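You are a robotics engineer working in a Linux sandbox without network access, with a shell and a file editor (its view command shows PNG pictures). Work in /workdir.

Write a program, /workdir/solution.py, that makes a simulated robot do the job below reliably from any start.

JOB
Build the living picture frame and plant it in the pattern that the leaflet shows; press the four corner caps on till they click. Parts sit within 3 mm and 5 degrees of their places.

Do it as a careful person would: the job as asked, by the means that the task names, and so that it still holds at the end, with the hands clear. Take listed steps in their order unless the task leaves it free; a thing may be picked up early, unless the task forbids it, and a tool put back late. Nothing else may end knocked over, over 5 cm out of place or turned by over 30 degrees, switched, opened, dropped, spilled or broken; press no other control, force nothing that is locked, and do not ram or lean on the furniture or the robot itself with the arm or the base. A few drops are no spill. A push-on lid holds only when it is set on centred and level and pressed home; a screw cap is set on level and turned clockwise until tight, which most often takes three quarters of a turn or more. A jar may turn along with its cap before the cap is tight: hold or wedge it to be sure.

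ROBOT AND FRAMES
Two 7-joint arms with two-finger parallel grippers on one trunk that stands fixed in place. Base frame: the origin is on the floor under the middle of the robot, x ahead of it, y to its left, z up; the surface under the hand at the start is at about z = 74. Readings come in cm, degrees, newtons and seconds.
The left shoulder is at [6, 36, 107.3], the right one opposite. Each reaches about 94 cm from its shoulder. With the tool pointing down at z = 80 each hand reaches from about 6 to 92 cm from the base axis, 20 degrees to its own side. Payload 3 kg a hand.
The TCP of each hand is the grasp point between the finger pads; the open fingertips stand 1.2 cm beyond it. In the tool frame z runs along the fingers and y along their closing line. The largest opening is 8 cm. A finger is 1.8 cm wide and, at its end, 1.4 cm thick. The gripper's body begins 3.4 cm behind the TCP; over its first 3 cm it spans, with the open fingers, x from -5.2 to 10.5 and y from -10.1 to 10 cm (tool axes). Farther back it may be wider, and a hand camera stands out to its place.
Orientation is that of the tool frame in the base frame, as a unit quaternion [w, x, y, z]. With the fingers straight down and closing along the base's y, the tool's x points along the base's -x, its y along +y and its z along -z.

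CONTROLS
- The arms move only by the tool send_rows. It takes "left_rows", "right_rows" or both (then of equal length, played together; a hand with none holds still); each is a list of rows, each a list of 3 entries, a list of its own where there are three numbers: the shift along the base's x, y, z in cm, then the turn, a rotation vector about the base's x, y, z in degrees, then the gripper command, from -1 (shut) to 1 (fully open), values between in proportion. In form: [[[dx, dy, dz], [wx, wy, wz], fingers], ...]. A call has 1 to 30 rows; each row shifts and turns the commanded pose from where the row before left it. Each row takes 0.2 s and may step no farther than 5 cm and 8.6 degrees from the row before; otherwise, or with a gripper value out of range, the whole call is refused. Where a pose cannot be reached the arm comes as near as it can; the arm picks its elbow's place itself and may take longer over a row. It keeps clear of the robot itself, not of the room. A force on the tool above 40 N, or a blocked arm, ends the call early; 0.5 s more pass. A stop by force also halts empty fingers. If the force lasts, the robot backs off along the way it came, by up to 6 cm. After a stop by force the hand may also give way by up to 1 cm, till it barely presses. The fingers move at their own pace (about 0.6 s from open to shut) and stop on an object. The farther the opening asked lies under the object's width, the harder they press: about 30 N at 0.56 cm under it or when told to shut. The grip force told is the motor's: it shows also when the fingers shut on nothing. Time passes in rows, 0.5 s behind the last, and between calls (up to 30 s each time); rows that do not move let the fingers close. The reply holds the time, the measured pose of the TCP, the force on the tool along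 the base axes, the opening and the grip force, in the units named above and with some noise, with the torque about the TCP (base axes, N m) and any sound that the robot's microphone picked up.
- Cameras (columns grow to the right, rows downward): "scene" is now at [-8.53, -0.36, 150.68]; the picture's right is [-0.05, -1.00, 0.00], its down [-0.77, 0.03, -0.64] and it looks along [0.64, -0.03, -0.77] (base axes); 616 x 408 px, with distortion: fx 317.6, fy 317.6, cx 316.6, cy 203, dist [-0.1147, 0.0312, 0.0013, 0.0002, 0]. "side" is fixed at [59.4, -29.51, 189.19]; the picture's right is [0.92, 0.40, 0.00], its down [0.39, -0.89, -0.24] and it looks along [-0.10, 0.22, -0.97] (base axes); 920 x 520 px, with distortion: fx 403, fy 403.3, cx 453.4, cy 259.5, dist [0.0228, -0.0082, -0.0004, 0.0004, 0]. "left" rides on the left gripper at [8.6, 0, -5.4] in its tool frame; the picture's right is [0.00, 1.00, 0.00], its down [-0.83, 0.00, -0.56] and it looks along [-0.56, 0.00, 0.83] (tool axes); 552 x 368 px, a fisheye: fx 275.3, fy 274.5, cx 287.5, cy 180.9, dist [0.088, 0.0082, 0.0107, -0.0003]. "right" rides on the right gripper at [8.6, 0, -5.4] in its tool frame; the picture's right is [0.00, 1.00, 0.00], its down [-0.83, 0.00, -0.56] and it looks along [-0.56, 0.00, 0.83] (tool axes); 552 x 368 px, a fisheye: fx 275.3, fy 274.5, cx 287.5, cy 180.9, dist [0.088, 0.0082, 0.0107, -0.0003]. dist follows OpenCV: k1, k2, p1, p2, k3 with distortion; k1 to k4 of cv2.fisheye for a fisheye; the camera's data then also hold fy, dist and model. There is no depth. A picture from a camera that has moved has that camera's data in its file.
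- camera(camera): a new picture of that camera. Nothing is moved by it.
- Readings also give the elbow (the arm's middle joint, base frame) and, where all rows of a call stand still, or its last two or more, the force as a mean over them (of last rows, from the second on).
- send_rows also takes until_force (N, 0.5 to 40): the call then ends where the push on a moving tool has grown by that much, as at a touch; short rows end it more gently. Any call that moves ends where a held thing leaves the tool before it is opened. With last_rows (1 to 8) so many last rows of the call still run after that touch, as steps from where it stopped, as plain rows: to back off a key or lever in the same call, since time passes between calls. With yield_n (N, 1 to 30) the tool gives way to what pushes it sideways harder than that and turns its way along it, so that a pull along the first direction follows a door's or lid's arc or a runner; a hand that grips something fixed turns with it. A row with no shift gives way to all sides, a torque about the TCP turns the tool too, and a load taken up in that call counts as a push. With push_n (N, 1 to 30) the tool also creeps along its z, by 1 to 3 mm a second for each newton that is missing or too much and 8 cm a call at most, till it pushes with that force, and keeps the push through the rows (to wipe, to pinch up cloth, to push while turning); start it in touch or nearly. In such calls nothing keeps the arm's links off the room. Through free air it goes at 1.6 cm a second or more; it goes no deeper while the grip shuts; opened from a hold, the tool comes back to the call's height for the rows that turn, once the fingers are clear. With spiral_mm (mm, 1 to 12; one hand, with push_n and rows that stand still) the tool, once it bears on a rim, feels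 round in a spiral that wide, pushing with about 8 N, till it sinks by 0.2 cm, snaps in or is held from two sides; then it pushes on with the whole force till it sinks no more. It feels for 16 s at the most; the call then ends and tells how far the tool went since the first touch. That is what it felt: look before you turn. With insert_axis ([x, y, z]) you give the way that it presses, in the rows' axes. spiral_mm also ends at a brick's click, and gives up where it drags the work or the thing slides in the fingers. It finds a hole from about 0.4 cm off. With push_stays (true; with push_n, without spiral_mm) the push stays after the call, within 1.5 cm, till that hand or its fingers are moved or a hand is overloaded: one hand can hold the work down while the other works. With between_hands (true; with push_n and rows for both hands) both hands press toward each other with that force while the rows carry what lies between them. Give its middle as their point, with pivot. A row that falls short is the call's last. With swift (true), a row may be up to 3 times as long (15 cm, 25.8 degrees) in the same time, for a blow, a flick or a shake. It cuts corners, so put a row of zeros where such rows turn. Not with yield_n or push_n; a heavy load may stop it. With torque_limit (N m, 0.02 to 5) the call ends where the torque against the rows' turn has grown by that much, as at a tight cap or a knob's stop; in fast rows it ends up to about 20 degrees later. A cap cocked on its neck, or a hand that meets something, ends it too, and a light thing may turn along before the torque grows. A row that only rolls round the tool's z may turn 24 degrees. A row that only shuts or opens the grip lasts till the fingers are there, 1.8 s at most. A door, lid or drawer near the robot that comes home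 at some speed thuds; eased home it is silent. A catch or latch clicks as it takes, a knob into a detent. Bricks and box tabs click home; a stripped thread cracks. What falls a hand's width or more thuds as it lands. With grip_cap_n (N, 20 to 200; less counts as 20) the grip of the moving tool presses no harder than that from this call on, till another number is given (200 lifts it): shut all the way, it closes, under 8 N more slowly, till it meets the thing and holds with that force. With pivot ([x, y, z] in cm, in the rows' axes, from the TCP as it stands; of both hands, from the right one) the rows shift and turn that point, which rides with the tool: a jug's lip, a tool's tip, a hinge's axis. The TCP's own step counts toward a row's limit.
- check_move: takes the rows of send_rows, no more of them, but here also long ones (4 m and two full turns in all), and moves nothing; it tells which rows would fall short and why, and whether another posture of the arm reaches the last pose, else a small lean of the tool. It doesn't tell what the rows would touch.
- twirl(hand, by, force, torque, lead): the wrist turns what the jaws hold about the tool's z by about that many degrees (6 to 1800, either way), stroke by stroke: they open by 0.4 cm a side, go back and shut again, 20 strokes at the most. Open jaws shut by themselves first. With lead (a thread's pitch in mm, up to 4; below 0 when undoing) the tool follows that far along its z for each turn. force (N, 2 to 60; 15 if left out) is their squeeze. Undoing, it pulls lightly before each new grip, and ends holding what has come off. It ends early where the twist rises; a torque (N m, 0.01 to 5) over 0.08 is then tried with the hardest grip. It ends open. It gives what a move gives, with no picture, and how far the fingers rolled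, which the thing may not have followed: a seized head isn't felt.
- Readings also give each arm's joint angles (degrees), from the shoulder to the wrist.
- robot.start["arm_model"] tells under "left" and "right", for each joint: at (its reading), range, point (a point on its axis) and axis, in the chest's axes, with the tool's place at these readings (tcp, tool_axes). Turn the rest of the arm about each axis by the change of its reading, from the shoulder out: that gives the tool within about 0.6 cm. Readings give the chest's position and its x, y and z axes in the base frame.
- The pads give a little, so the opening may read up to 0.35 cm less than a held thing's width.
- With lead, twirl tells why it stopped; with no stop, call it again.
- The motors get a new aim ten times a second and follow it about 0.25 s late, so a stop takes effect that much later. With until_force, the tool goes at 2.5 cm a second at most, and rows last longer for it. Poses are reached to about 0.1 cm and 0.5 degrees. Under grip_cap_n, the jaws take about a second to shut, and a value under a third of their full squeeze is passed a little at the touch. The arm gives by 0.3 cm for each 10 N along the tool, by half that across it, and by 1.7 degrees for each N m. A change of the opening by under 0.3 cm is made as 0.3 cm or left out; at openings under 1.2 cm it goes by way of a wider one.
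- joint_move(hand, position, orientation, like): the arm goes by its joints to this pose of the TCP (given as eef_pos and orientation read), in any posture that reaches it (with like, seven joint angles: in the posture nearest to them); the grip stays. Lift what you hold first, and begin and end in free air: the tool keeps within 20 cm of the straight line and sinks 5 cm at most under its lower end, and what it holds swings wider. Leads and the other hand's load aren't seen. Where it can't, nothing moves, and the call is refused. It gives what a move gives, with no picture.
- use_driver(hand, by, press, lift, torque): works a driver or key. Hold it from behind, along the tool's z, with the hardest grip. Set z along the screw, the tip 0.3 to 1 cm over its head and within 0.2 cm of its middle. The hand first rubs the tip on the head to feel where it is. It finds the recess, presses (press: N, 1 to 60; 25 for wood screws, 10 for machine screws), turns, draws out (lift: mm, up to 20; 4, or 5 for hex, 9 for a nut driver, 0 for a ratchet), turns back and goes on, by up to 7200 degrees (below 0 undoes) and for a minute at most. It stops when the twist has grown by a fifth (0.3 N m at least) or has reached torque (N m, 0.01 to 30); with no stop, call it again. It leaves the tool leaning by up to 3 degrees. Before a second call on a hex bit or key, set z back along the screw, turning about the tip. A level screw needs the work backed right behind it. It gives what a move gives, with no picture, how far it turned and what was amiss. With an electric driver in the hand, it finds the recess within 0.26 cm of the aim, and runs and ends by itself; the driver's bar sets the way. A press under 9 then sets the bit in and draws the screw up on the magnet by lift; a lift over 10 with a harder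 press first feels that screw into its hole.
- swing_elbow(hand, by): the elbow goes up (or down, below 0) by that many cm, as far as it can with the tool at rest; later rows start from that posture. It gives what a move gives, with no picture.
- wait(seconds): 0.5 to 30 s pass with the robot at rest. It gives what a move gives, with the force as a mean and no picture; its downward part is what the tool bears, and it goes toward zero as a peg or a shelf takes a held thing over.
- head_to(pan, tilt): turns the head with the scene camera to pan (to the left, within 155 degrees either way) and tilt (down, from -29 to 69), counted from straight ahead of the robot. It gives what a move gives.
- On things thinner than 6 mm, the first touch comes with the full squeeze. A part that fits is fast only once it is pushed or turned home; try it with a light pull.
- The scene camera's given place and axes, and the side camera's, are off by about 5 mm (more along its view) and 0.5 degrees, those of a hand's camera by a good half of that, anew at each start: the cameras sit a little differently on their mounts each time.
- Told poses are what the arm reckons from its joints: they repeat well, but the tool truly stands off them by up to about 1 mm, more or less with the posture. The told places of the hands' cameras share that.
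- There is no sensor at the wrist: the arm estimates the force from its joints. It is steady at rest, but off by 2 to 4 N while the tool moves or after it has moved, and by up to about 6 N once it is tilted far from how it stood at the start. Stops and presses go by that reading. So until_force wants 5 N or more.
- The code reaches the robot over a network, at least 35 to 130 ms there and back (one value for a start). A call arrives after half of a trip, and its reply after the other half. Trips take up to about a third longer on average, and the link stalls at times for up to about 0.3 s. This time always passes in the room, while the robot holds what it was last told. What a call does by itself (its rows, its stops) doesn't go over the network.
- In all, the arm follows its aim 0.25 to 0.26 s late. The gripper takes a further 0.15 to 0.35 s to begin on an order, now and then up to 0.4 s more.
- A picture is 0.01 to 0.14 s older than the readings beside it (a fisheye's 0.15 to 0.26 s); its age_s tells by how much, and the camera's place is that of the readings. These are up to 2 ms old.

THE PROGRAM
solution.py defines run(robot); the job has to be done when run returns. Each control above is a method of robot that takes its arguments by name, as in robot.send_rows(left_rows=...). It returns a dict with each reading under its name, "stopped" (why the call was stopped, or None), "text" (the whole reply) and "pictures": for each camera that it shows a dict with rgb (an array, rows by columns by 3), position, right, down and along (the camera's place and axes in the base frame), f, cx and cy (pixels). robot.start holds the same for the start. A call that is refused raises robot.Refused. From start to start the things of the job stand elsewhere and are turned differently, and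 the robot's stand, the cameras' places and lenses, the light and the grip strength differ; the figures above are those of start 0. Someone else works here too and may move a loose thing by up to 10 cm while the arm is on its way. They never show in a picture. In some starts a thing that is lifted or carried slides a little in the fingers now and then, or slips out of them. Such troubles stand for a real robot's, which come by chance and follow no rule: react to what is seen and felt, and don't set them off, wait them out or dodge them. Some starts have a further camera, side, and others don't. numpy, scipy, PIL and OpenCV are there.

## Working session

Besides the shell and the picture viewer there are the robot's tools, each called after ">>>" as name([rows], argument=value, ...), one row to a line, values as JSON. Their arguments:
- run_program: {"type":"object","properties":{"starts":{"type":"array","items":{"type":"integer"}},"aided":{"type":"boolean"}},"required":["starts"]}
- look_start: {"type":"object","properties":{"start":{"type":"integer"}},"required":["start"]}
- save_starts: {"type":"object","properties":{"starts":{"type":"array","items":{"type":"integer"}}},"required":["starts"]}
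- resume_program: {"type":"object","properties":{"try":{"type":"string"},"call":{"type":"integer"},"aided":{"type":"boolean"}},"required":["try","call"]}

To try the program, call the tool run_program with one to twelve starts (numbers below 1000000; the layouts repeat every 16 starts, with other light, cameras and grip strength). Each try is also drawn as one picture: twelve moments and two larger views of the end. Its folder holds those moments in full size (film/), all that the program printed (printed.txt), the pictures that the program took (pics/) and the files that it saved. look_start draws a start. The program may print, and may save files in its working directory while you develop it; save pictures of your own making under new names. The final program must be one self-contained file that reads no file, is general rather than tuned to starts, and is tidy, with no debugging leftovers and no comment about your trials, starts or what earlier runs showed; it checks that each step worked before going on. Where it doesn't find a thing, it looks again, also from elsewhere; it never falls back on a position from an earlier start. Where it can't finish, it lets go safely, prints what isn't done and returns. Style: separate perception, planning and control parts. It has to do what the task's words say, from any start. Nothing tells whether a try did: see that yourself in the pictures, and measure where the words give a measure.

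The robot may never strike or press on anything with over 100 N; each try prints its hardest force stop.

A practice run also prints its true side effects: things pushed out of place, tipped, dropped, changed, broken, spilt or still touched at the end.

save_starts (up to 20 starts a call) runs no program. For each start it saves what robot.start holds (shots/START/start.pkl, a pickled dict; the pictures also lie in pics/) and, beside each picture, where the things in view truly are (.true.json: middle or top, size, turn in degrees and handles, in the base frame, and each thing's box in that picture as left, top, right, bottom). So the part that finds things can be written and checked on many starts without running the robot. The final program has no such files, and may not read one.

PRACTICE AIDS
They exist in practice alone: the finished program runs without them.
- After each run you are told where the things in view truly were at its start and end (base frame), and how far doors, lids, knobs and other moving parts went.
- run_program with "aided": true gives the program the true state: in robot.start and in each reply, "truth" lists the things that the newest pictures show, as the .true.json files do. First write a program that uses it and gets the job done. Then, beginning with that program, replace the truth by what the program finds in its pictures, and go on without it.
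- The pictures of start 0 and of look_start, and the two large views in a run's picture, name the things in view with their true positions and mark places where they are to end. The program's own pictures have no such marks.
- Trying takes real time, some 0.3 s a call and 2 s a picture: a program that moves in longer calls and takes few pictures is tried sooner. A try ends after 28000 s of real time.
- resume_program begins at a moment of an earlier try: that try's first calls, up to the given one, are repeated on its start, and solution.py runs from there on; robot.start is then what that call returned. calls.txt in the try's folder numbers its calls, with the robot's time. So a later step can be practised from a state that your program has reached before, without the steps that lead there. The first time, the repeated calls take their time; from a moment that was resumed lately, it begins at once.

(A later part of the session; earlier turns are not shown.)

```bash
cd /workdir; cat src/60_plan.py
```

```text
# ======================================================================
# Planning
# ======================================================================

HOVER = 6.5             # how far the open hand stays back from a part for the last look
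CARRY_LEVEL = 6.8       # of a carried part's lowest point, over the board
PLUG_DROPS = (2.5, 2.9, 3.3)  # the fingers fit neither into a cell nor between plants: a plug is let go from here
LEAST_GAP = 0.1
HANDS_APART = 1.0
FIXES_PER_SLOT = 3
DETOUR = 12.0           # the cost of a move so awkward that it may pay to shift the part first
# The tilts from which a cap or a plug that is let go topples the right way, and what speaks against each.
TO_ITS_SIDE, TO_ITS_FOOT = {90: 0.0, 100: 0.8, 110: 5.0}, {0: 0.0, 10: 0.8, 20: 1.6, 30: 2.4}


def tool_attitude(yaw, pitch=0.0):
    return turn(Z, yaw) @ turn(Y, pitch) @ POINTING_DOWN


def drawn_back(poses, length=HOVER):
    return poses @ shift(0, 0, -length)


class Reach:
    """What one arm can do, by a simple model in which its elbow stands over the line from shoulder to wrist."""
    UPPER_ARM, FOREARM, WRIST_OFFSET, HAND = 32.7, 39.3, 8.8, 20.7

    def __init__(self, shoulder):
        self.shoulder, self.side = np.asarray(shoulder, float), np.sign(shoulder[1])
        self.setbacks = []      # tool poses that did not work out

    def yaw_and_roll(self, poses):
        """The tool's yaw, counted so that the arm can follow it, and the roll that it asks of the wrist."""
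        out = drawn_back(poses, self.HAND)[..., :3, 3] - self.shoulder
        bearing = np.degrees(np.arctan2(out[..., 1], out[..., 0]))
        axes = poses @ POINTING_DOWN.T
        yaw = np.degrees(np.arctan2(axes[..., 1, 0] - axes[..., 0, 1], axes[..., 0, 0] + axes[..., 1, 1]))
        roll = (yaw - bearing + 45 * self.side + 180) % 360 - 180 - 45 * self.side
        return bearing + roll, roll

    def posture(self, poses):
        """How far the wrist is from the shoulder, how steeply the upper arm rises, and how far the wrist bends down."""
        out, axis = drawn_back(poses, self.HAND)[..., :3, 3] - self.shoulder, poses[..., :3, 2]
        wrist = out - self.WRIST_OFFSET * unit(out - axis * (out * axis).sum(-1, keepdims=True))
        stretch, slope = np.linalg.norm(wrist, axis=-1), 90 - angle_between(wrist, Z)
        at_shoulder = corner_angle(self.UPPER_ARM, stretch, self.FOREARM)
        at_wrist = corner_angle(self.FOREARM, stretch, self.UPPER_ARM)
        dip = np.degrees(np.arctan2(-axis[..., 2], (axis * unit(wrist * (1, 1, 0))).sum(-1)))
        return stretch, slope + at_shoulder, dip + slope - at_wrist - 12

    def strain(self, poses):
        """A cost for each tool pose, endless where the arm cannot take it or its elbow would swing out behind."""
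        stretch, rise, bend = self.posture(poses)
        roll, tilt = self.yaw_and_roll(poses)[1], angle_between(poses[..., :3, 2], -Z)
        twist = np.abs(roll + 45 * self.side)
        excesses = ((stretch - np.clip(stretch, 28, 65)) / 3.5, roll / 140, tilt / 25, np.maximum(twist - 120, 0) / 20,
                    np.maximum(rise - 88, 0) / 6, np.minimum(bend - 8, 0) / 12)
        cost = np.square(excesses).sum(0)
        for setback in self.setbacks:
            cost += 2 * np.exp(-np.square((poses - setback)[..., :3, :] / (0.4, 0.4, 0.4, 2.0)).sum((-2, -1)))
        possible = (stretch > 23.5) & (stretch < 70.8) & (twist < 152) & (tilt < 56) & (rise < 104) & (bend > -25)
        return np.where(possible, cost, np.inf)

    def sweep(self, waypoints):
        """Closely spaced poses along straight lines through the waypoints."""
        yaws = self.yaw_and_roll(np.array(waypoints))[0]
        states = np.array([np.r_[pose[:3, 3], rotation_vector(pose @ inverse(tool_attitude(yaw))), yaw]
                           for pose, yaw in zip(waypoints, yaws)])
        dense = [states[:1]]
        for start, end in zip(states, states[1:]):
            count = int(max(np.linalg.norm((end - start)[:3]), np.linalg.norm((end - start)[3:]) / 3)) + 1
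            dense.append(np.linspace(start, end, count + 1)[1:])
        dense = np.concatenate(dense)
        return small_motion(dense[:, :6]) @ tool_attitude(dense[:, 6])


def find_route(reach, start, goal, body, obstacles, inner_x):
    """A free path for the hand and its load: straight, over the top, or round by the robot's side."""
    top = max(start[2, 3], goal[2, 3])
    for rise, inward in [(None, False), *itertools.product((0, 3, 7), (False, True)), (14, True), (22, False)]:
        via = [] if rise is None else [raised(pose, top + rise - pose[2, 3]) for pose in (start, goal)]
        if inward:
            via[1:1] = [shift(min(inner_x - pose[0, 3], 0), 0, 0) @ pose for pose in via]
        path = reach.sweep([start, *via, goal])
        gaps = body.clearance(obstacles, path, 2.5)
        wanted = np.ones(len(path))     # the gap, which may be less near either end and straight over it
        for end in (0, -1):
            away = path[:, :3, 3] - path[end, :3, 3]
            wanted = np.min([wanted, gaps[end] - 0.15 + np.linalg.norm(away, axis=1) / 4,
                             LEAST_GAP + np.linalg.norm(away[:, :2], axis=1) / 4], axis=0)
        strain = reach.strain(path)
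        if (gaps >= wanted).all() and (np.isfinite(strain).all() or not np.isfinite(strain[0])):
            return path
    return None


def carrying_pose(arm, tool, level):
    """The pose over this one at which the load clears everything, even if it should slide and tip in the fingers."""
    corners = arm.load.kind.solid.corners().reshape(-1, 3)
    held = carry(inverse(arm.grasp), corners)
    sag = min(0.7 + 0.4 * np.abs(held[:, 0]).max(), 6.0)
    poses = [raised(tool, level + CARRY_LEVEL + room - carry(tool, held)[:, 2].min()) for room in (sag, sag / 2, 0)]
    return min(poses, key=lambda pose: max(arm.reach.strain(pose), 6))


def showing_pose(arm, tool, things):
    """A pose near this one at which the hand's camera has the bare mat behind the near end of a held slat."""
    held = carry(inverse(arm.grasp), arm.load.kind.edges[:, 0])
    end = held[held[:, 0] > held[:, 0].max() - 2.2]
    marks = np.concatenate([end + X * slide for slide in (-1, 1)])
    eye, options = CAMERA_MOUNT[:3, 3], []
    for ahead, aside in itertools.product(range(0, 13, 2), (0, -3, 3)):
        pose = shift((ahead * tool[:3, 0] + aside * tool[:3, 1]) * (1, 1, 0)) @ tool
        busy = things.hide(carry(pose, eye), carry(pose, eye + 40 * unit(marks - eye))).mean()
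        options.append((6 * busy + 0.05 * (ahead + abs(aside)) + 0.5 * max(arm.reach.strain(pose), 4), pose))
    return min(options, key=lambda option: option[0])[1]


def vantage(reach, target, span, yaw, pitch, obstacles):
    """A tool pose whose camera looks at the target, or just past it, from about this direction and span; or None."""
    changes = sorted(itertools.product((0, 4, 9), (1, 0.6, 0.2), (0, 10, 20, 30, 40)),
                     key=lambda change: 2 * change[0] + 50 * (1 - change[1]) + change[2])
    for aside, (extra, turned, lowered) in itertools.product((0, 5, 10), changes):
        attitude = tool_attitude(yaw * turned, pitch - lowered) @ CAMERA_MOUNT
        camera = make_pose(attitude[:3, :3], target - reach.side * aside * Y)
        pose = drawn_back(camera, span + extra) @ inverse(CAMERA_MOUNT)
        if reach.strain(pose) < 7 and hand_boxes(8.0).clearance(obstacles, pose[None])[0] > 1.5:
            return pose
    return None


@dataclass(eq=False)
class Grips:
    """The ways to hold a part across one of its widths: tool poses in its frame, and what speaks against each."""
    width: float
    tools: np.ndarray
    costs: np.ndarray
    slack: float = 0.0      # for a hold on leaves rather than on flat faces: how much narrower it may turn out


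@cache
def grips_of(kind):
    closings = [[Y]] if kind is PLUG else [[Y], [Z, -Z]]
    return [grips_across(kind, axes) for axes in closings]


def grips_across(kind, closings):
    width = 2 * kind.half @ np.abs(closings[0])
    count = int((kind.half[0] - 0.9) / 0.7)
    offsets = 0.7 * np.arange(-count, count + 1) if kind.is_slat else np.arange(-2, 3) * 0.3 * kind.half[0] ** 0.5
    tools, costs = [], []
    for closing, lean, (rank, bite) in itertools.product(closings, range(0, 360, 10), enumerate(kind.bites)):
        approach = carry(turn(closing, lean), X)
        if abs(approach[0]) > 0.7 if kind.is_slat else abs(approach[1]) > 1e-6:
            continue
        surface = np.min(kind.half / np.maximum(np.abs(approach), 1e-6))
        axes = np.array([np.cross(closing, approach), closing, approach]).T
        sideways, reluctance = (X, 0.2) if kind.is_slat else (axes[:, 0], 4.0)
        for offset in offsets:
            tools.append(make_pose(axes, offset * sideways + approach * (bite - FINGERTIP - surface)))
            costs.append(0.5 * rank + reluctance * offset ** 2 / kind.half[0])
    tools, costs = np.array(tools), np.array(costs)
    pads = [plane_grid(shift(0, side * (width / 2 - 0.3), 0.3) @ turn(X, 90), 0.8, 0.8, 0.2).reshape(-1, 3)
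            for side in (-1, 1)]
    bearing = kind.bearing or kind.body
    contact = np.min([bearing.contain(carry(tools, pad).reshape(-1, 3)).reshape(len(tools), -1).mean(1)
                      for pad in pads], axis=0)
    near_end = carry(inverse(tools), kind.body.corners().reshape(-1, 3))[..., 0].max(1)
    costs += 1.0 - contact / contact.max() + 4.0 * (near_end > 8.35) + 0.4 * (kind.is_slat & (near_end < 5))
    keep = (contact > 0.3 * contact.max()) & ((PALM + CAMERA_BODY).clearance(kind.solid, tools) > 0.15)
    return Grips(width, tools[keep], costs[keep])


def seating_grips(kind):
    """The grips for putting a part into its slot. A plug is dropped in, so the hand must not lean much over it."""
    if kind is not PLUG:
        return grips_of(kind)
    (grips,) = grips_of(kind)
    steep = angle_between(grips.tools[:, :3, 2], -Z) < 25
    return [Grips(grips.width, grips.tools[steep], grips.costs[steep])]


def shoulder_grips(bench, cap):
    """Ways to lift a cap that barely shows over the mat's edge, with the lowest corner of the pads."""
    leans = np.arange(-40, 41, 5)
    over_mat = carry(inverse(bench.site), cap.place)[2] + BOARD_THICKNESS
    heights = LEAST_GAP + 0.04 + 0.15 * np.abs(np.sin(np.radians(leans))) - over_mat
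    tools = [shift(0, 0, height) @ tool_attitude(0, lean) @ shift(0.75 * np.sign(lean), 0, -FINGERTIP)
             for lean, height in zip(leans, heights)]
    return Grips(2 * CAP.half[1], np.array(tools), np.full(len(tools), 5.0))


def corner_grips():
    """Ways to lift a plug that lies on its side in the mouth of a cell: by a corner of its soil, past the leaves."""
    corner, bite = turn(Z, 45) @ shift(2.75, 0, 0), shift(0, 0, 0.9 - FINGERTIP)
    tools = [corner @ turn(Z, lean) @ turn(Y, -90) @ turn(Z, roll) @ bite
             for lean in range(-30, 31, 10) for roll in (90, -90)]
    return Grips(2 * PLUG.half[2], np.array(tools), np.full(len(tools), 5.0))


def level_twins(kind, pose):
    """The two of a pose's like attitudes in which fingers that close along its y are most nearly level."""
    return sorted(pose @ kind.twins, key=lambda twin: abs(twin[2, 1]))[:2]


def crown_grips(plug):
    """Ways to lift a plug by its plant, for one so far down in a cell that the fingers cannot get at its soil."""
    ways = itertools.product(range(0, 360, 15), range(-30, 31, 15), range(-20, 21, 10), (0.4, 0.85))
    yaws, leans, rolls, backs = np.array(list(ways)).T
    tools = tool_attitude(yaws, leans) @ turn(X, rolls) @ make_pose(place=np.outer(backs, -Z))
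    tools = inverse(level_twins(PLUG, plug.pose)[0]) @ shift(carry(plug.pose, Z * CROWN_HEIGHT)) @ tools
    askew = np.abs(tools[:, 2, 1])
    return Grips(3.7, tools[askew < 0.25], (12 + backs + 6 * askew + np.abs(rolls) / 20)[askew < 0.25], slack=1.0)


@dataclass(eq=False)
class Leg:
    """One hand's share in moving a part: how it holds the part, and where it takes it."""
    arm: "Arm"
    grasp: np.ndarray
    grips: Grips
    opening: float
    goal: np.ndarray
    cost: float
    skew: float = 0.0

    def tool_at(self, part):
        return part.pose @ turn(X, self.skew) @ self.grasp


def release_opening(kind, width):
    return width + (0.3 if kind is PLUG else 0.9)


def rate_grips(reach, grips, poses, opening, obstacles):
    """For each pose of a part and each grip, what it costs to have the hand there and to come and go."""
    tools = poses[:, None] @ grips.tools
    stages = (tools, drawn_back(tools), raised(tools, HOVER))
    costs, downward = np.full(tools.shape[:2], np.inf), tools[..., 2, 2] < -0.5
    costs[downward] = np.max([reach.strain(stage[downward]) for stage in stages], axis=0)
    near, hand = obstacles.near(poses[:, :3, 3].mean(0), 45), hand_boxes(opening)
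    for stage in stages:
        fit = np.isfinite(costs)
        gaps = hand.clearance(near, stage[fit], 1.0)
        costs[fit] += np.where(gaps > LEAST_GAP, 0.25 / (np.abs(gaps) + 0.15) - 0.25 / 1.15, np.inf)
    return costs


def pick_options(arm, part, grips, obstacles):
    """For each grip: the cost of taking the part so, the twin of its pose that is meant, and the opening.

    A slat at the end of the arm's reach is taken askew; the closing fingers then tip it a little.
    """
    kind = part.kind
    ways = [(0, 2.2, 0.0), (0, 1.3, 0.4), (0, 0.7, 1.2)]
    if kind.is_slat and np.linalg.norm((part.place - arm.reach.shoulder)[:2]) > 76:
        ways += [(skew, 3.0, abs(skew) / 6) for skew in (-20, -14, -8, 8, 14, 20)]
    skews, margins, _ = np.array(ways).T
    eyes = (drawn_back((part.pose @ kind.twins)[:, None] @ grips.tools) @ CAMERA_MOUNT)[..., :3, 3]
    near, marks = obstacles.near(part.place, 20), carry(part.pose, rectangle(*0.7 * kind.half[:2], 0))
    unseen = sum(near.hide(mark, eyes.reshape(-1, 3)) for mark in marks).reshape(eyes.shape[:2])
    costs = np.concatenate([
        rate_grips(arm.reach, grips, part.pose @ turn(X, skew) @ kind.twins, grips.width + margin, obstacles)
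        + extra + unseen for skew, margin, extra in ways])
    way, twin = np.divmod(costs.argmin(0), kind.symmetry)
    return costs.min(0) + grips.costs, kind.twins[twin], grips.width + margins[way], skews[way]


def place_options(arm, kind, grips, goals, obstacles):
    """For each grip: the cost of setting the part down so, and the goal that suits it."""
    poses, extras = map(np.array, zip(*goals))
    costs = rate_grips(arm.reach, grips, poses, release_opening(kind, grips.width), obstacles) + extras[:, None]
    return costs.min(0), poses[costs.argmin(0)]


def plan_direct(arms, part, goals, obstacles, all_grips):
    """The best single leg that takes a part to one of the goals, each a pose with a cost; or None."""
    leg, least = None, np.inf
    for arm, grips in itertools.product(arms, all_grips):
        taking, twins, openings, skews = pick_options(arm, part, grips, obstacles)
        taking += np.maximum(-arm.reach.side * part.place[1], 0) / 6
        for batch in np.array_split(np.argsort(taking), len(taking) // 30 + 1):
            if len(batch := batch[taking[batch] < least]):
                some = replace(grips, tools=grips.tools[batch])
                placing, poses = place_options(arm, part.kind, some, goals, obstacles)
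                totals = taking[batch] + placing
                if totals.min() < least:
                    least, best, goal = totals.min(), batch[totals.argmin()], poses[totals.argmin()]
                    leg = Leg(arm, twins[best] @ grips.tools[best], grips, openings[best],
                              goal @ inverse(twins[best]), least, skews[best])
    return leg


def plan_handover(arms, part, goals, obstacles, meeting):
    """Two legs that roll a slat over by passing it from hand to hand at the meeting point; or None."""
    kind, plans = part.kind, []
    for (giver, taker), (given, taken) in itertools.product((arms, arms[::-1]), itertools.permutations(grips_of(kind))):
        taking, twins, openings, skews = pick_options(giver, part, given, obstacles)
        placing, poses = place_options(taker, kind, taken, goals, obstacles)
        if not (np.isfinite(taking).any() and np.isfinite(placing).any()):
            continue
        opening = taken.width + 2.2
        for yaw, roll in itertools.product(range(0, 360, 45), (45, 135, 225, 315)):
            middle = shift(meeting) @ turn(Z, yaw) @ turn(X, roll)
            costs = []
            for arm, grips, cost in ((giver, given, taking), (taker, taken, placing + taken.costs)):
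                tools = middle @ grips.tools
                own_side = drawn_back(tools, Reach.HAND)[:, 1, 3] * arm.reach.side > 4
                costs.append(cost + np.where(own_side, arm.reach.strain(tools), np.inf))
            seconds = np.flatnonzero(np.isfinite(costs[1]))
            for first in np.argsort(costs[0])[:min(25, np.isfinite(costs[0]).sum()) * bool(len(seconds))]:
                other = hand_boxes(given.width + 2.2).moved(given.tools[first])
                gaps = hand_boxes(opening).clearance(other, taken.tools[seconds], 3.0)
                totals = costs[0][first] + costs[1][seconds] + np.where(gaps > HANDS_APART, 3.0 - gaps, np.inf)
                second, twin = seconds[totals.argmin()], twins[first]
                plans.append([Leg(giver, twin @ given.tools[first], given, openings[first],
                                  middle @ inverse(twin), totals.min(), skews[first]),
                              Leg(taker, twin @ taken.tools[second], taken, opening,
                                  poses[second] @ inverse(twin), 0.0)])
    return min((legs for legs in plans if np.isfinite(legs[0].cost)), key=lambda legs: legs[0].cost, default=None)


def slot_goals(slot, board):
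    drops = PLUG_DROPS if slot.kind is PLUG else (0.0,)
    return [(raised(board @ slot.pose @ twin, drop), 0.6 * rank)
            for rank, drop in enumerate(drops) for twin in slot.kind.twins]


def free_spots(scene, part):
    """Poses of the part upright on free places of the mat, roomy ones near the board and the robot first."""
    bench, kind, obstacles = scene.bench, part.kind, scene.obstacles(part)
    x0, x1, y0, y1 = np.add(bench.mat, (5, -5, 6, -6))
    spots = np.array([bench.site @ shift(x, y, kind.half[2] - BOARD_THICKNESS) @ turn(Z, yaw)
                      for x in np.arange(x0, x1, 2.0) for y in np.arange(y0, y1, 2.0)
                      for yaw in ((0, 90) if kind.is_slat else (0,))])
    x, y = (kind.half[0] + 1.5, 4.2) if kind.is_slat else (kind.half[0] + 2.5, kind.half[0] + 2.5)
    room = Boxes([shift(0, 0, 2.5)], [(x, y, 2.2 + kind.half[2])])
    ends = carry(inverse(bench.site) @ spots, np.array([X, -X]) * kind.half[0])[..., 0]
    spots = spots[(room.clearance(obstacles, spots, 0.5) > 0) & (ends.min(1) > bench.mat[0] + 1)]
    cramped = sum(room.grown((margin, margin, 0)).clearance(obstacles, spots, 0.5) < 0 for margin in (2, 4, 6, 8))
    local = carry(inverse(bench.site), spots[:, :3, 3])
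    costs = np.hypot(local[:, 0] + 8, 0.5 * local[:, 1]) + 0.2 * np.abs(spots[:, 1, 3] - part.place[1])
    costs += cramped * (5.0 if kind is CAP else 1.0)
    chosen = []
    for spot in spots[np.argsort(costs)]:
        if len(chosen) < 8 and all(distance(spot, other) > 6 for other in chosen):
            chosen.append(spot)
    return chosen


def resting_goals(bench, part, spot):
    """Ways to leave a part on a spot so that it ends upright, or at least nearer to that."""
    kind = part.kind
    if kind.is_slat:
        rolls = (90, -90) if part.tilt > 135 else (0,)
        attitudes = [(twin @ turn(X, roll), 0.0) for twin in kind.twins for roll in rolls]
    else:
        tilts = TO_ITS_SIDE if part.tilt > 135 else TO_ITS_FOOT if part.tilt > 30 else {0: 0.0}
        attitudes = [(turn(Z, yaw) @ turn(Y, side * tilt), cost)
                     for yaw in range(0, 360, 45) for tilt, cost in tilts.items() for side in (-1, 1)]
    return [(grounded(bench, kind, spot @ attitude), cost) for attitude, cost in attitudes]


def less_steep(part):
    """The part's pose; for a slat, tipped so far that it cannot be left standing on its end."""
    along = part.pose[:3, 0]
    slope = (90 - angle_between(along, Z)) * part.kind.is_slat
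    return turned_in_place(part.pose, turn(np.cross(along, Z), np.clip(slope, -48, 48) - slope))


def shifting_goals(bench, part, spot):
    """Ways to leave a part on a spot with the same side up; flat if the hand can manage that."""
    goals = []
    for pose, cost in ((laid_flat(bench, part.kind, part.pose), 0.0), (less_steep(part), 3.0)):
        turned = turned_in_place(make_pose(pose[:3, :3], spot[:3, 3]), turn(Z, np.arange(0, 360, 15)))
        goals += [(goal, cost) for goal in grounded(bench, part.kind, turned)
                  if not part.kind.is_slat or abs(unit(goal[:2, 0]) @ spot[:2, 0]) > 0.99]
    return goals


@dataclass(eq=False)
class Transfer:
    """How a part is to be moved: into a slot, or without one to a better place or attitude."""
    part: Part
    legs: list
    slot: Slot = None

    @property
    def cost(self):
        return np.mean([leg.cost for leg in self.legs])


@dataclass(eq=False)
class Press:
    """How a part that stands in the mouth of its slot is to be pushed home with the shut fingertips."""
    part: Part
    arm: "Arm"
    tool: np.ndarray
    depth: float
    slot: Slot


def plan_straight_in(scene, arms, pairs):
    for slot in dict.fromkeys(slot for slot, _ in pairs):
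        goals, grips = slot_goals(slot, scene.bench.board), seating_grips(slot.kind)
        plans = [Transfer(part, [leg], slot) for own, part in pairs if own is slot and part.tilt < 45
                 and (leg := plan_direct(arms, part, goals, scene.obstacles(part), grips))]
        if plans:
            return min(plans, key=lambda plan: plan.cost)
    return None


def plan_by_stages(scene, arms, slot, part):
    """The first move for a part that one hand cannot take into its slot in one go; or None."""
    bench = scene.bench
    meeting = (np.clip(bench.board[0, 3] - 8, 50, 57), 0.0, bench.level + 20)
    goals, obstacles = slot_goals(slot, bench.board), scene.obstacles(part)
    rolled = part.kind.is_slat and part.tilt > 45
    if rolled and (legs := plan_handover(arms, part, goals, obstacles, meeting)):
        return Transfer(part, legs, slot)
    spots = (spot for spot in free_spots(scene, part)
             if plan_direct(arms, Part(part.kind, spot), goals, obstacles, seating_grips(part.kind)))
    for spot in itertools.islice(spots, 3):
        resting = resting_goals(bench, part, spot)
        if rolled and (legs := plan_handover(arms, part, resting, obstacles, meeting)):
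            return Transfer(part, legs)
        if not rolled and (leg := plan_direct(arms, part, resting, obstacles, grips_of(part.kind))):
            return Transfer(part, [leg])
    return None


def plan_shift(scene, arms, part):
    """A move that takes a part, as it lies, to a free spot; or None."""
    grips = list(grips_of(part.kind))
    if part.kind is CAP and not scene.bench.on_mat(part.place):
        grips.append(shoulder_grips(scene.bench, part))
    if part.kind is PLUG:
        grips += [corner_grips(), crown_grips(part)]
    for spot in [spot for spot in free_spots(scene, part) if distance(spot, part.pose) > 3][:4]:
        goals = [(twin, cost) for goal, cost in shifting_goals(scene.bench, part, spot)
                 for twin in level_twins(part.kind, goal)]
        if leg := plan_direct(arms, part, goals, scene.obstacles(part), grips):
            return Transfer(part, [leg])
    return None


def plan_press(scene, arms, slot, part):
    """A push on the highest place of a part's top, if the part stands in the mouth of this slot; or None."""
    seat = scene.bench.board @ slot.pose
    offset, turned = (part.pose - seat)[:3, 3], slot.misfit(scene.bench.board, part.pose)[1]
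    if np.linalg.norm(offset[:2]) > (1.2 if part.kind is PLUG else 0.5) or offset[2] > part.kind.entry - 0.5 \
            or turned > (30 if part.kind is CAP else 15) or slot.fixes >= FIXES_PER_SLOT:
        return None
    x, y, z = part.kind.half
    spots = rectangle(x - 0.4, y - 0.4, z) if part.kind is PLUG else rectangle(max(x - 2.5, 0), 0, z)
    point = max(carry(part.pose, spots), key=lambda spot: spot[2])
    poses = np.array([drawn_back(shift(point) @ tool_attitude(yaw, pitch), FINGERTIP + 0.016 * abs(pitch))
                      for yaw in range(-90, 91, 15) for pitch in (0, -10, -20, -30)])
    gaps = hand_boxes(0.0).clearance(scene.obstacles(part), raised(poses, 0.4), 1.0)
    costs = np.array([arm.reach.strain(raised(poses, 4)) + arm.reach.strain(poses) for arm in arms])
    costs += np.where(gaps > LEAST_GAP, 1.0 - gaps, np.inf)
    arm, pose = np.unravel_index(costs.argmin(), costs.shape)
    return Press(part, arms[arm], poses[pose], point[2] - seat[2, 3] - z, slot) if np.isfinite(costs.min()) else None


def lies_in_the_way(scene, part):
    """Whether a loose part rests on the board, on the frame or on a part that is wanted now."""
    loose = scene.loose
    beneath = boxes_of(other for other in scene.parts if other is not part
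                       and (other not in loose or any(slot.takes(other) for slot in scene.open_slots)))
    beneath += BOARD.solid.moved(scene.bench.board)
    over_board = scene.bench.ground(part.place) == scene.bench.level
    return over_board or part.kind.body.clearance(beneath, raised(part.pose, -0.8)[None])[0] < -0.4


def is_free_for(scene, slot, part):
    """Whether the slot is empty, and no loose part but this one lies in it or over it."""
    others = boxes_of(other for other in scene.loose if other is not part)
    way_in = np.array([raised(scene.bench.board @ slot.pose, height) for height in (0, slot.kind.entry)])
    return not slot.part and slot.kind.body.clearance(others, way_in).min() > -1.0


def candidate_plans(scene, arms):
    """What could be done next, the most pressing first; None stands for what cannot be done."""
    for slot in scene.open_slots:
        parts = [slot.part] if slot.part else filter(slot.takes, scene.loose)
        yield from (plan_press(scene, arms, slot, part) for part in parts)
    in_the_way = sorted((part for part in scene.loose if lies_in_the_way(scene, part)), key=lambda part: -part.place[2])
    for parts in [[part] for part in in_the_way] + [scene.loose]:
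        pairs = [(slot, part) for slot in scene.open_slots for part in parts
                 if slot.takes(part) and is_free_for(scene, slot, part)]
        yield plan_straight_in(scene, arms, pairs)
        first_slots = {part: slot for slot, part in reversed(pairs)}
        yield from (plan_by_stages(scene, arms, slot, part) for part, slot in first_slots.items())
        yield from (plan_shift(scene, arms, part) for part in (parts if len(parts) == 1 else first_slots))


def plan_detour(scene, arms, plan):
    """A move to a free spot, if the part's way on from there is so much easier than this plan; or None."""
    part, pose = plan.part, plan.part.pose
    slot = plan.slot or next((slot for slot in scene.open_slots if slot.takes(part)), None)
    if not slot or plan.cost < DETOUR or not (detour := plan_shift(scene, arms, part)):
        return None
    part.pose = detour.legs[0].goal
    sequel = plan_straight_in(scene, arms, [(slot, part)]) or plan_by_stages(scene, arms, slot, part)
    part.pose = pose
    return detour if sequel and detour.cost + sequel.cost + 3 < plan.cost else None


def plan_next(scene, arms):
    """The most pressing thing that can be done, or None."""
    plan = next(filter(None, candidate_plans(scene, arms)), None)
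    return isinstance(plan, Transfer) and plan_detour(scene, arms, plan) or plan


def lay_down_goals(scene, arm):
    """Where the hand could leave the part that it holds, the best first: on free spots, or else right under it."""
    part, hand = arm.load, hand_boxes(arm.width + 0.9)
    options = [goal for spot in free_spots(scene, part) for goal in shifting_goals(scene.bench, part, spot)]
    goals, costs = map(np.array, zip(*options, (grounded(scene.bench, part.kind, part.pose), 20.0)))
    gaps = hand.clearance(scene.obstacles(part), goals @ arm.grasp, 0.5)
    return goals[np.argsort(costs + arm.reach.strain(goals @ arm.grasp) - 20 * gaps)[:12]]
```

```bash
cd /workdir; cat src/80_job.py; ls runs/048_start355/pics | sed -n 34,48p
```

```text
# ======================================================================
# The job
# ======================================================================

TRIES_PER_SLOT = 24
# Where each hand looks on its own side of the board: x, y outwards, the yaw outwards and the pitch.
SURVEY = ((-13, 25, 0, 20), (-12, 43, 40, 15), (3, 43, -30, 15), (21, 42, 0, 5), (20, 30, -25, 0), (4, 26, 45, 10))


class Unfinished(Exception):
    """The job cannot be taken any further."""


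def find_board(robot):
    """The board's rough pose, from the head's camera; the head turns while it is not in sight."""
    picture = robot.start["pictures"]["scene"]
    for pan, tilt in ((0, 45), (15, 55), (-15, 55), (0, 35), (None, None)):
        if (board := spot_board(View(picture, Eye()))) is not None:
            return board
        if pan is not None:
            robot.head_to(pan=pan, tilt=tilt)
            picture = robot.camera(camera="scene")["pictures"]["scene"]
    raise Unfinished("the base board is not to be seen")


class Job:
    def __init__(self, robot):
        self.arms = [Arm(robot, "left"), Arm(robot, "right")]
        self.bench = Bench(find_board(robot))
        self.scene = Scene(self.bench)
        self.hands = Hands(self.arms, self.scene)
        self.doubts = []        # places that need a new look

    # ---------------------------------------------------------------- getting to know the place

    def measure_board(self, arm):
        """Finds the board exactly with this hand, by sight and by touch; gives its pose and the pictures."""
        views = []
        for start in (0, 25, -25):
            views += self.hands.look_around(arm, self.bench.board[:3, 3], 25, start)
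            if views and (board := calibrate_on_board(self.bench.board, views)) is not None:
                self.bench.site = self.bench.board = board
                if (level := self.hands.touch_board(arm, board)) is not None:
                    board = calibrate_on_board(raised(board, level - board[2, 3]), views, level_known=True)
                    if board is not None:
                        self.bench.site = self.bench.board = board
                        return board, views
        raise Unfinished(f"the {arm.name} hand cannot make out the base board")

    def read_leaflet(self, arm):
        for x, y, z, span, yaw in ((17, -14, 4, 22, 0), (18, -12, 5, 27, 10), (22, 0, 11, 34, 0), (18, 12, 5, 26, 0)):
            for view in self.hands.look_at(arm, carry(self.bench.site, np.array([x, y, z])), span, yaw, -10):
                if pattern := read_pattern(self.bench.leaflet, view):
                    return pattern
        raise Unfinished("the leaflet's pattern cannot be read")

    def survey_side(self, arm, turned=0):
        side = arm.reach.side
        return [view for x, y, yaw, pitch in SURVEY for view in self.hands.look_at(
            arm, carry(self.bench.site, np.array([x, side * y, 0])), 29, side * (yaw + turned), pitch)]

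    def search_side(self, arm, views):
        corners = carry(self.bench.site, np.array([(-25, arm.reach.side * y, 0) for y in (-15, 59)]))[:, :2]
        self.scene.search(views, corners.min(0), corners.max(0) + (58, 0))

    def prepare(self):
        left, right = self.arms
        boards, views = {}, {}
        for arm in self.arms:
            boards[arm], views[arm] = self.measure_board(arm)
            views[arm] += self.survey_side(arm)
        left.bias = (boards[left] - boards[right])[:3, 3]
        self.scene.adopt(self.read_leaflet(right))
        self.bench.mat = measure_mat(self.bench.site, views[left] + views[right])
        for arm in (right, left):
            self.search_side(arm, views[arm])
        self.search_everywhere(30)
        for part in self.scene.parts:
            if part.kind in (LONG_DIVIDER, SHORT_DIVIDER) and part.tilt < 10:
                self.bench.add_stand(part)

    def search_near(self, place, turned=0):
        """Looks again at the parts round a place, and for missing ones there."""
        target = np.r_[place[:2], self.bench.level]
        arm = self.hands.nearest(target)
        views = self.hands.look_around(arm, target, 26, turned)
        if len(views) > 1:
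            if distance(shift(target), self.bench.board) < 16:
                board = self.scene.board_among(views, self.hands.board_for(arm))
                self.scene.move_board(self.bench.board if board is None else shift(-arm.bias) @ board)
            self.scene.search(views, target[:2] - 19, target[:2] + 19)

    def search_everywhere(self, turned):
        """Looks over the whole bench as long as a part is missing."""
        for arm in self.arms if self.scene.missing(PLUG) else self.arms[::-1]:
            if any(map(self.scene.missing, KINDS)):
                views = self.survey_side(arm, turned) + self.hands.look_around(arm, self.bench.board[:3, 3], 28, turned)
                self.search_side(arm, views)

    # ---------------------------------------------------------------- building

    def transfer(self, plan, wary):
        hands, first, last = self.hands, plan.legs[0], plan.legs[-1]
        first_tool, goal_on_board = first.tool_at(plan.part), inverse(self.bench.board) @ last.goal
        hands.make_ready(first.arm)
        try:
            hands.pick(first, plan.part, wary)
        except Mishap as mishap:
            first.arm.reach.setbacks.append(first_tool)
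            self.scene.letdowns += [plan.part.pose] * (mishap.place is not None)
            raise
        if len(plan.legs) > 1:
            hands.hand_over(*plan.legs, plan.part)
        if plan.slot:
            hands.put_in(last.arm, plan.slot, goal_on_board)
        else:
            hands.set_down(last.arm, last.goal)
            self.doubt(plan.part.place, plan.part)

    def press(self, plan):
        plan.slot.fixes += 1
        if self.hands.press(plan) and plan.slot.part:
            plan.slot.home = True
        else:
            self.doubt(plan.part.place, plan.part)

    def doubt(self, place, part=None):
        """Notes a place for a new look, and that a part's pose is no longer known."""
        self.scene.forget(part)
        if place is not None and all(np.linalg.norm((place - other)[:2]) > 5 for other in self.doubts):
            self.doubts.append(place)

    def free_hand(self, arm):
        """Takes a hand up out of the way, and lays down what it still holds."""
        if not arm.load and arm.opening < min(arm.width + 0.3, 8.0):
            arm.set_opening(min(arm.width + 0.9, 8.0))
        low = self.bench.level + CARRY_LEVEL - arm.body.moved(arm.pose).corners()[..., 2].min()
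        if low > 1:
            self.hands.back_off(arm, low)
        if part := arm.load:
            self.hands.lift_clear(arm)
            self.hands.lay_down(arm)
            self.doubt(part.place, part)

    def take_stock(self, turned):
        """Frees the hands and clears up what is in doubt."""
        for arm in sorted(self.arms, key=lambda arm: bool(arm.load)):
            self.free_hand(arm)
        if self.doubts:
            while self.doubts:
                self.search_near(self.doubts.pop(), turned)
            self.search_everywhere(turned)
        if any(map(self.scene.missing, KINDS)):
            self.scene.letdowns.clear()

    def plan_replanting(self):
        """A move that lifts out a plug which may be off the middle of its cell. One that cannot be got at stays."""
        for slot in self.scene.open_slots:
            if slot.kind is PLUG and slot.part:
                slot.fixes += 1
                if slot.fixes <= FIXES_PER_SLOT and (plan := plan_shift(self.scene, self.arms, slot.part)):
                    return plan
                slot.home = True
        return None

    def advance(self):
        """Works on until what is left to do changes, getting over mishaps on the way."""
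        slots, wary = self.scene.open_slots, True
        for attempt in range(TRIES_PER_SLOT):
            turned = (0, 20, -20, 35)[attempt // 2 % 4]
            try:
                if attempt:
                    self.take_stock(turned)
                if self.scene.open_slots == slots:
                    plan = self.plan_replanting() or plan_next(self.scene, self.arms)
                    if isinstance(plan, Transfer):
                        self.transfer(plan, wary)
                    elif plan:
                        self.press(plan)
                    else:
                        self.doubt_parts_for(slots)
            except Mishap as mishap:
                print(f"Mishap: {mishap}.")
                self.doubt(mishap.place, mishap.lost)
                wary = wary and not isinstance(mishap, Stranger)
            else:
                if self.scene.open_slots != slots:
                    return
        raise Unfinished(f"no way was found to put in the {slots[0]}")

    def doubt_parts_for(self, slots):
        """With no plan for these slots, their parts may lie otherwise than thought."""
        self.doubt(self.bench.board[:3, 3])
        for part in self.scene.loose:
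            if any(slot.takes(part) for slot in slots):
                self.doubt(part.place, part)

    def build(self):
        for _ in range(2 * len(self.scene.slots)):
            if self.scene.open_slots:
                self.advance()
        if self.scene.open_slots:
            raise Unfinished("parts keep coming out of their places")

    def withdraw(self):
        for arm, step in itertools.product(self.arms * 2, (self.free_hand, self.hands.park)):
            try:
                step(arm)
            except Mishap as mishap:
                print(f"Mishap: {mishap}.")


def run(robot):
    job = None
    try:
        job = Job(robot)
        job.prepare()
        job.build()
        print("The frame is built and planted.")
    except (Unfinished, Mishap, robot.Refused) as reason:
        undone = [str(slot) for slot in job.scene.slots if not slot.done] if job else []
        print(f"Stopped, because {reason}. Not in place: {'; '.join(undone) or 'any of the parts'}.")
    if job:
        job.withdraw()
055_right.png
059_right.json
059_right.png
068_right.json
068_right.png
071_right.json
071_right.png
075_right.json
075_right.png
078_right.json
078_right.png
082_right.json
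082_right.png
086_right.json
086_right.png
```

```bash
cd /workdir; cat src/75_skills.py
```

```text
# ======================================================================
# Control: what the two hands can do
# ======================================================================

NUDGES = np.array([(0, 0, 0), (0, 0, 0), (0.07, 0.07, 0), (-0.07, -0.07, 0)])   # the aims tried for a tight fit
# The last steps down to a slot: their heights, and the share of the arm's error that each takes out.
APPROACH = ((1.5, 1), (1.1, 1), (0.7, 1 / 2), (0.35, 1 / 3))
DIP_AND_SHOVE = ((-0.15, 2.4, 1.6), (-0.15, 1.95, 1.6), (0.2, 1.98, 1.6), (0.2, 1.6, 0))   # shift, height and tip
RETAKES = 3


class Hands:
    """Moves both arms about the scene: to look, to pick parts up and to put them in."""

    def __init__(self, arms, scene):
        self.arms, self.scene, self.bench = arms, scene, scene.bench

    def other(self, arm):
        return self.arms[arm is self.arms[0]]

    def nearest(self, point):
        return min(self.arms, key=lambda arm: np.linalg.norm(arm.reach.shoulder - point))

    def board_for(self, arm):
        return shift(arm.bias) @ self.bench.board

    def follow_board(self, arm, view, unsure):
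        """Corrects the board's pose from a close picture; tells whether the board is still about there."""
        board = self.scene.board_in([view], self.board_for(arm), unsure.grown(0.6))
        if board is not None:
            self.scene.move_board(shift(-arm.bias) @ board)
        return board is not None

    def surroundings(self, arm):
        other = self.other(arm)
        return self.scene.obstacles(arm.load) + self.bench.clutter + other.body.moved(other.pose)

    def route(self, arm, goal):
        return find_route(arm.reach, arm.pose, goal, arm.body, self.surroundings(arm), self.bench.site[0, 3] - 10)

    def travel(self, arm, goal, opening=None):
        if opening is not None:
            arm.opening = opening
        if (path := self.route(arm, goal)) is None:
            raise Mishap(f"there is no free way for the {arm.name} hand")
        if arm.winding > 22:
            arm.raise_elbow()
        arm.follow(path)

    def unwind(self, arm):
        """If an empty arm has wound its shoulder round, takes its hand into free air and straightens the arm there."""
        if arm.winding > 22:
            arm.raise_elbow()
        if arm.winding > 45 and not arm.load:
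            free = shift(52, self.bench.site[1, 3] + 24 * arm.reach.side, self.bench.level + 25) @ POINTING_DOWN
            with suppress(Mishap):
                self.travel(arm, free)
            if arm.winding > 45 and arm.pose[2, 3] > self.bench.level + 17:
                arm.unwind(free)

    def park(self, arm):
        home = shift(50, self.bench.site[1, 3] + 42 * arm.reach.side, self.bench.level + 22) @ POINTING_DOWN
        if distance(arm.pose, home) > 2:
            self.unwind(arm)
            self.travel(arm, home)

    def make_ready(self, arm):
        self.park(self.other(arm))
        self.unwind(arm)

    def look_at(self, arm, target, span, yaw, pitch):
        """A picture of the target from about this distance and direction, as a list that is empty without one."""
        self.make_ready(arm)
        arm.opening = 8.0
        pose = vantage(arm.reach, target, span, yaw, pitch, self.surroundings(arm))
        if pose is None or (path := self.route(arm, pose)) is None:
            return []
        arm.follow(path)
        return [arm.look()]

    def look_around(self, arm, target, span, start=0):
        """Pictures of the target from four sides."""
        side = arm.reach.side
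        directions = ((0, 25), (side * 75, 5), (0, -15), (side * -70, 5))
        return [view for yaw, pitch in directions for view in self.look_at(arm, target, span, yaw + start, pitch)]

    def touch_board(self, arm, board):
        """The height of the board's top, felt with the shut fingers."""
        contact = raised(board @ shift(-3.5, 0, 0) @ POINTING_DOWN, FINGERTIP)
        self.travel(arm, raised(contact, 8), 0.0)
        arm.go(raised(contact, 1.5))
        touched = arm.feel(raised(contact, -1.2), stride=0.2)
        level = arm.pose[2, 3] - FINGERTIP
        arm.go(raised(contact, 8))
        return level if touched and abs(level - board[2, 3]) < 1.0 else None

    def back_off(self, arm, height=HOVER):
        """Takes the hand up, or back along its fingers if they are open and lean far."""
        tilted = not arm.load and angle_between(arm.pose[:3, 2], -Z) > 35
        arm.go(drawn_back(arm.pose, height) if tilted else raised(arm.pose, height), 1.6)

    # ---------------------------------------------------------------- taking a part

    def pick(self, leg, part, wary=True):
        arm, scene = leg.arm, self.scene
        self.travel(arm, drawn_back(leg.tool_at(part)), leg.opening)
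        view, expected = arm.look(), part.pose
        if not scene.track(part, view):
            raise Mishap(f"the {part.kind.name} is no longer where it was", part.place, part)
        if wary and scene.stranger_near(part.place, view):
            raise Stranger(f"something new lies by the {part.kind.name}", part.place)
        tool, part.portrait = leg.tool_at(part), (view, part.pose)
        free = hand_boxes(leg.opening).clearance(scene.obstacles(part), tool[None])[0] > 0
        if not free or distance(expected, part.pose) > 0.5 or part.lean_to(expected) > 12:
            raise Mishap(f"the {part.kind.name} lies otherwise than planned for")
        self.grasp(leg, part)
        self.lift_out(arm)
        self.lift_clear(arm)

    def grasp(self, leg, part):
        arm, tool = leg.arm, leg.tool_at(part)
        arm.go(drawn_back(tool, HOVER - 0.8))
        if arm.feel(drawn_back(tool, 0.6), stride=0.5) or arm.feel(tool) and distance(arm.pose, tool) > 0.25:
            raise Mishap(f"the fingers met something on their way to the {part.kind.name}", part.place)
        arm.take_hold(part, leg.grips, part.tilt < 3 and self.bench.on_mat(part.place))

    def lift_out(self, arm):
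        """Lifts the held part a little. If it is stuck in the frame and takes that along, it is put back and let go."""
        part, start = arm.load, arm.pose
        arm.go(raised(start, 1.8), 0.6)
        in_frame = part.kind.is_slat and self.bench.ground(part.place) == self.bench.level
        if in_frame and not self.follow_board(arm, arm.look(), part.boxes):
            arm.feel(start)
            arm.let_go(release_opening(part.kind, arm.width))
            raise Mishap(f"the {part.kind.name} is stuck in the frame", part.place, part)

    def lift_clear(self, arm):
        high = carrying_pose(arm, arm.pose, self.bench.level)
        if (high - arm.pose)[2, 3] > 0.5:
            arm.go(high, 2.0)

    def check_load(self, arm):
        """Takes a picture and reads from it how the part sits in the fingers."""
        view, part, before = arm.look(), arm.load, arm.grasp
        self.scene.track_held(part, view, self.scene.blockers(part), arm.holds_plug_true(view))
        arm.grasp = inverse(part.pose) @ view.tool
        if np.linalg.norm(rotation_vector(inverse(before) @ arm.grasp)) > 35:
            raise Mishap(f"the {part.kind.name} has swung round in the fingers")
        return view

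    def hand_over(self, first, second, part):
        giver, taker = first.arm, second.arm
        self.travel(giver, first.goal @ giver.grasp)
        self.check_load(giver)
        self.travel(taker, drawn_back(second.tool_at(part)), second.opening)
        if not self.scene.track(part, taker.look(), hand_boxes(giver.width).moved(giver.pose)):
            raise Mishap(f"the {taker.name} hand cannot see the {part.kind.name} that it is to take")
        self.grasp(second, part)
        giver.let_go(first.opening)
        giver.go(drawn_back(giver.pose), 1.6)
        self.park(giver)

    # ---------------------------------------------------------------- putting a part down

    def hover_over(self, arm, goal):
        """Brings the load over its goal, and sees on the way how it sits in the fingers; gives the last picture."""
        high = carrying_pose(arm, goal @ arm.grasp, self.bench.level)
        if arm.load.kind.is_slat:
            showing = showing_pose(arm, high, self.scene.things(arm.load))
            self.travel(arm, high if self.route(arm, showing) is None else showing)
            self.check_load(arm)
            lowest = arm.load.kind.solid.moved(goal).corners()[..., 2].min()
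            high = raised(goal @ arm.grasp, self.bench.level + CARRY_LEVEL - lowest)
        self.travel(arm, high)
        return self.check_load(arm)

    def set_down(self, arm, goal):
        self.hover_over(arm, goal)
        arm.go(raised(goal @ arm.grasp, 2.5), 2.0)
        self.leave(arm, goal)

    def leave(self, arm, goal):
        """Lowers the load until it rests on something, and lets go of it. A slat may hang less low than thought."""
        tool = goal @ arm.grasp
        room = tool[2, 3] - self.bench.ground(goal[:3, 3]) - 2.7 if arm.load.kind.is_slat else 0.0
        if arm.feel(raised(tool, -max(room, 0.4))):
            arm.go(raised(arm.pose, 0.3))
        arm.let_go(release_opening(arm.load.kind, arm.width))
        self.back_off(arm)

    def lay_down(self, arm):
        """Leaves the load on a free spot that the hand can get to, or else where it is."""
        self.park(self.other(arm))
        for goal in lay_down_goals(self.scene, arm):
            if self.route(arm, carrying_pose(arm, goal @ arm.grasp, self.bench.level)) is not None:
                return self.set_down(arm, goal)
        self.leave(arm, grounded(self.bench, arm.load.kind, arm.load.pose))

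    def line_up(self, arm, slot, goal):
        """Brings the held part just over its slot. Takes the goal in the board's frame and gives it in the arm's."""
        if not self.follow_board(arm, self.hover_over(arm, self.board_for(arm) @ goal), arm.load.boxes):
            raise Mishap("the board is not where it was", self.bench.board[:3, 3])
        entry = slot.kind.entry + (slot.pose - goal)[2, 3]
        goal = self.board_for(arm) @ goal
        for height, gain in APPROACH:
            aim = raised(goal @ arm.grasp, entry + height)
            if arm.feel(part_way(raised(arm.pose, (aim - arm.pose)[2, 3]), aim, gain), stride=0.5):
                raise Mishap(f"something is in the way of the {slot}", goal[:3, 3])
        return goal

    def put_in(self, arm, slot, goal):
        part, width, slot.tried = arm.load, arm.held_width, True
        seat_it = {LONG_SIDE: self.seat_side, SHORT_SIDE: self.seat_side, CAP: self.seat_cap, PLUG: self.lower_plug,
                   LONG_DIVIDER: self.seat_divider, SHORT_DIVIDER: self.seat_divider}[slot.kind]
        for nudge in NUDGES:
            aim = self.line_up(arm, slot, shift(nudge - PLAY * slot.outwards) @ goal)
            arm.heard = ""
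            if seat_it(arm, slot, aim):
                break
            self.lift_out(arm)
            arm.go(raised(arm.pose, max(slot.kind.entry + 1 - arm.rise_over(aim), 0.3)), 0.6)
            self.lift_clear(arm)
        else:
            raise Mishap(f"the {slot} does not go in", aim[:3, 3])
        if slot.kind is CAP and "snap" in arm.heard:
            self.scene.seat(slot, part)
            slot.home = True
        arm.let_go(release_opening(slot.kind, width + 0.05))
        arm.settle()
        self.back_off(arm)
        if not slot.done:
            view = self.check_seat(arm, slot, part)
            seat = self.board_for(arm) @ make_pose(goal[:3, :3], slot.pose[:3, 3])
            slot.home = slot.kind is PLUG and np.less(landing_error(part, view, seat), LANDING_LIMITS).all()

    def load_as_seen(self, arm):
        view, seen = arm.look(), Part(arm.load.kind, arm.load.pose)
        self.scene.track_held(seen, view, self.scene.blockers(arm.load))
        return seen

    def hangs_level(self, arm):
        """Whether a picture shows the held slat level; one that is caught by one end tips in the fingers."""
        return abs(self.load_as_seen(arm).pose[2, 0]) * 2 * arm.load.kind.half[0] < 0.6

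    def lower_into(self, arm, goal, height=-0.5, drift=np.zeros(3)):
        """Lowers the held part to this height over its goal; tells whether it came to bear on a rim before."""
        caught = arm.feel(shift(drift + Z * (height - arm.rise_over(goal))) @ arm.pose)
        return caught and 0.3 < arm.rise_over(goal) < arm.load.kind.entry + 0.3 and "snap" not in arm.heard

    def seat_side(self, arm, slot, goal):
        """Threads a side on its pins and slides it down them. Once it is on, it is not pulled back: it might jam."""
        kind, outwards = slot.kind, self.bench.board[:3, :3] @ slot.outwards
        if self.lower_into(arm, goal, kind.entry - 0.3 - 0.04 * kind.half[0]) and self.hangs_level(arm):
            arm.feel_for_way()
        depth = kind.entry - arm.rise_over(goal)
        if depth < 0.25 or depth < 1.2 and not self.hangs_level(arm):
            return False
        arm.send([(*(PLAY + 0.06) * outwards, 0, 0, 0)])
        caught = self.lower_into(arm, goal, drift=0.08 * outwards)
        if caught and kind is SHORT_SIDE:
            caught = not self.work_past_laps(arm, goal)
        if caught and self.hangs_level(arm):
            arm.feel_for_way()
        arm.go(raised(arm.pose, 0.15))
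        return True

    def work_past_laps(self, arm, goal):
        """For a short side that rests on a long one: dips the caught end in, and with it shoves that side outwards.

        If neither end stands higher, they are tried in turn. Tells whether the side has gone down.
        """
        end = -1
        for _ in range(3):
            seen = self.load_as_seen(arm)
            if seen.tilt < 10 and distance(seen.pose, arm.load.pose) < 1:
                arm.load.pose, arm.grasp = seen.pose, inverse(seen.pose) @ arm.pose
            end = np.sign(seen.pose[2, 0]) if abs(seen.pose[2, 0]) > 0.03 else -end
            seat = make_pose(goal[:3, :3], raised(arm.load.pose, -arm.rise_over(goal))[:3, 3])
            for along, height, tip in DIP_AND_SHOVE:
                arm.feel(seat @ shift(end * along, 0, height) @ turn(Y, end * tip) @ arm.grasp)
            if not self.lower_into(arm, goal, drift=-0.1 * end * goal[:3, 0]):
                return True
        return False

    def seat_divider(self, arm, slot, goal):
        """Lowers a divider between the sides, and lets it feel its way into the groove or the notch down there."""
        if self.lower_into(arm, goal) and arm.rise_over(goal) < (0.7 if slot.kind is LONG_DIVIDER else 1.9):
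            arm.feel_for_way()
        seated = arm.rise_over(goal) < 0.25
        if seated:
            arm.go(raised(arm.pose, 0.15))
        return seated

    def seat_cap(self, arm, slot, goal):
        if self.lower_into(arm, goal):
            arm.feel_for_way()
        on_pin = arm.rise_over(goal) < 0.45 or "snap" in arm.heard
        if on_pin:
            arm.bear_down(FIRM)
        return on_pin

    def lower_plug(self, arm, slot, goal):
        """Lowers a plug into the mouth of its cell. One that is not let go level lands off the middle."""
        if slot.retakes < RETAKES and not arm.holds_plug_true(arm.look()):
            slot.retakes += 1
            raise Mishap(f"the {slot} may hang askew and has to be taken anew")
        if arm.feel(raised(arm.pose, -arm.rise_over(goal))):
            arm.go(raised(arm.pose, 0.3))
        return arm.rise_over(goal) < 0.7

    def check_seat(self, arm, slot, part):
        """Looks whether a part sits in its slot, from other sides too if there is doubt; gives the first picture."""
        views = [arm.look()]
        self.follow_board(arm, views[0], slot.kind.solid.moved(self.bench.board @ slot.pose))
        board = self.board_for(arm)
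        for turned in (None, 60, -60):
            if turned:
                views += self.look_at(arm, raised(board @ slot.pose, 2)[:3, 3], 19, turned, 15)
            if self.scene.examine(slot, part, views, board):
                self.scene.seat(slot, part)
                return views[0]
        raise Mishap(f"the {slot} does not sit in its place", part.place, part)

    def press(self, plan):
        """Sets the shut fingertips on a part and presses it down; tells whether they met it."""
        arm, tool, kind = plan.arm, plan.tool, plan.part.kind
        self.make_ready(arm)
        self.travel(arm, raised(tool, 4), 0.0)
        arm.heard = ""
        touched = arm.feel(raised(tool, -plan.depth - 0.8))
        if touched and kind.is_slat and (arm.pose - tool)[2, 3] + plan.depth > 0.3:
            arm.feel_for_way()
        if touched and kind is CAP:
            arm.bear_down(FIRM)
        arm.go(raised(tool, HOVER), 1.6)
        return touched
```

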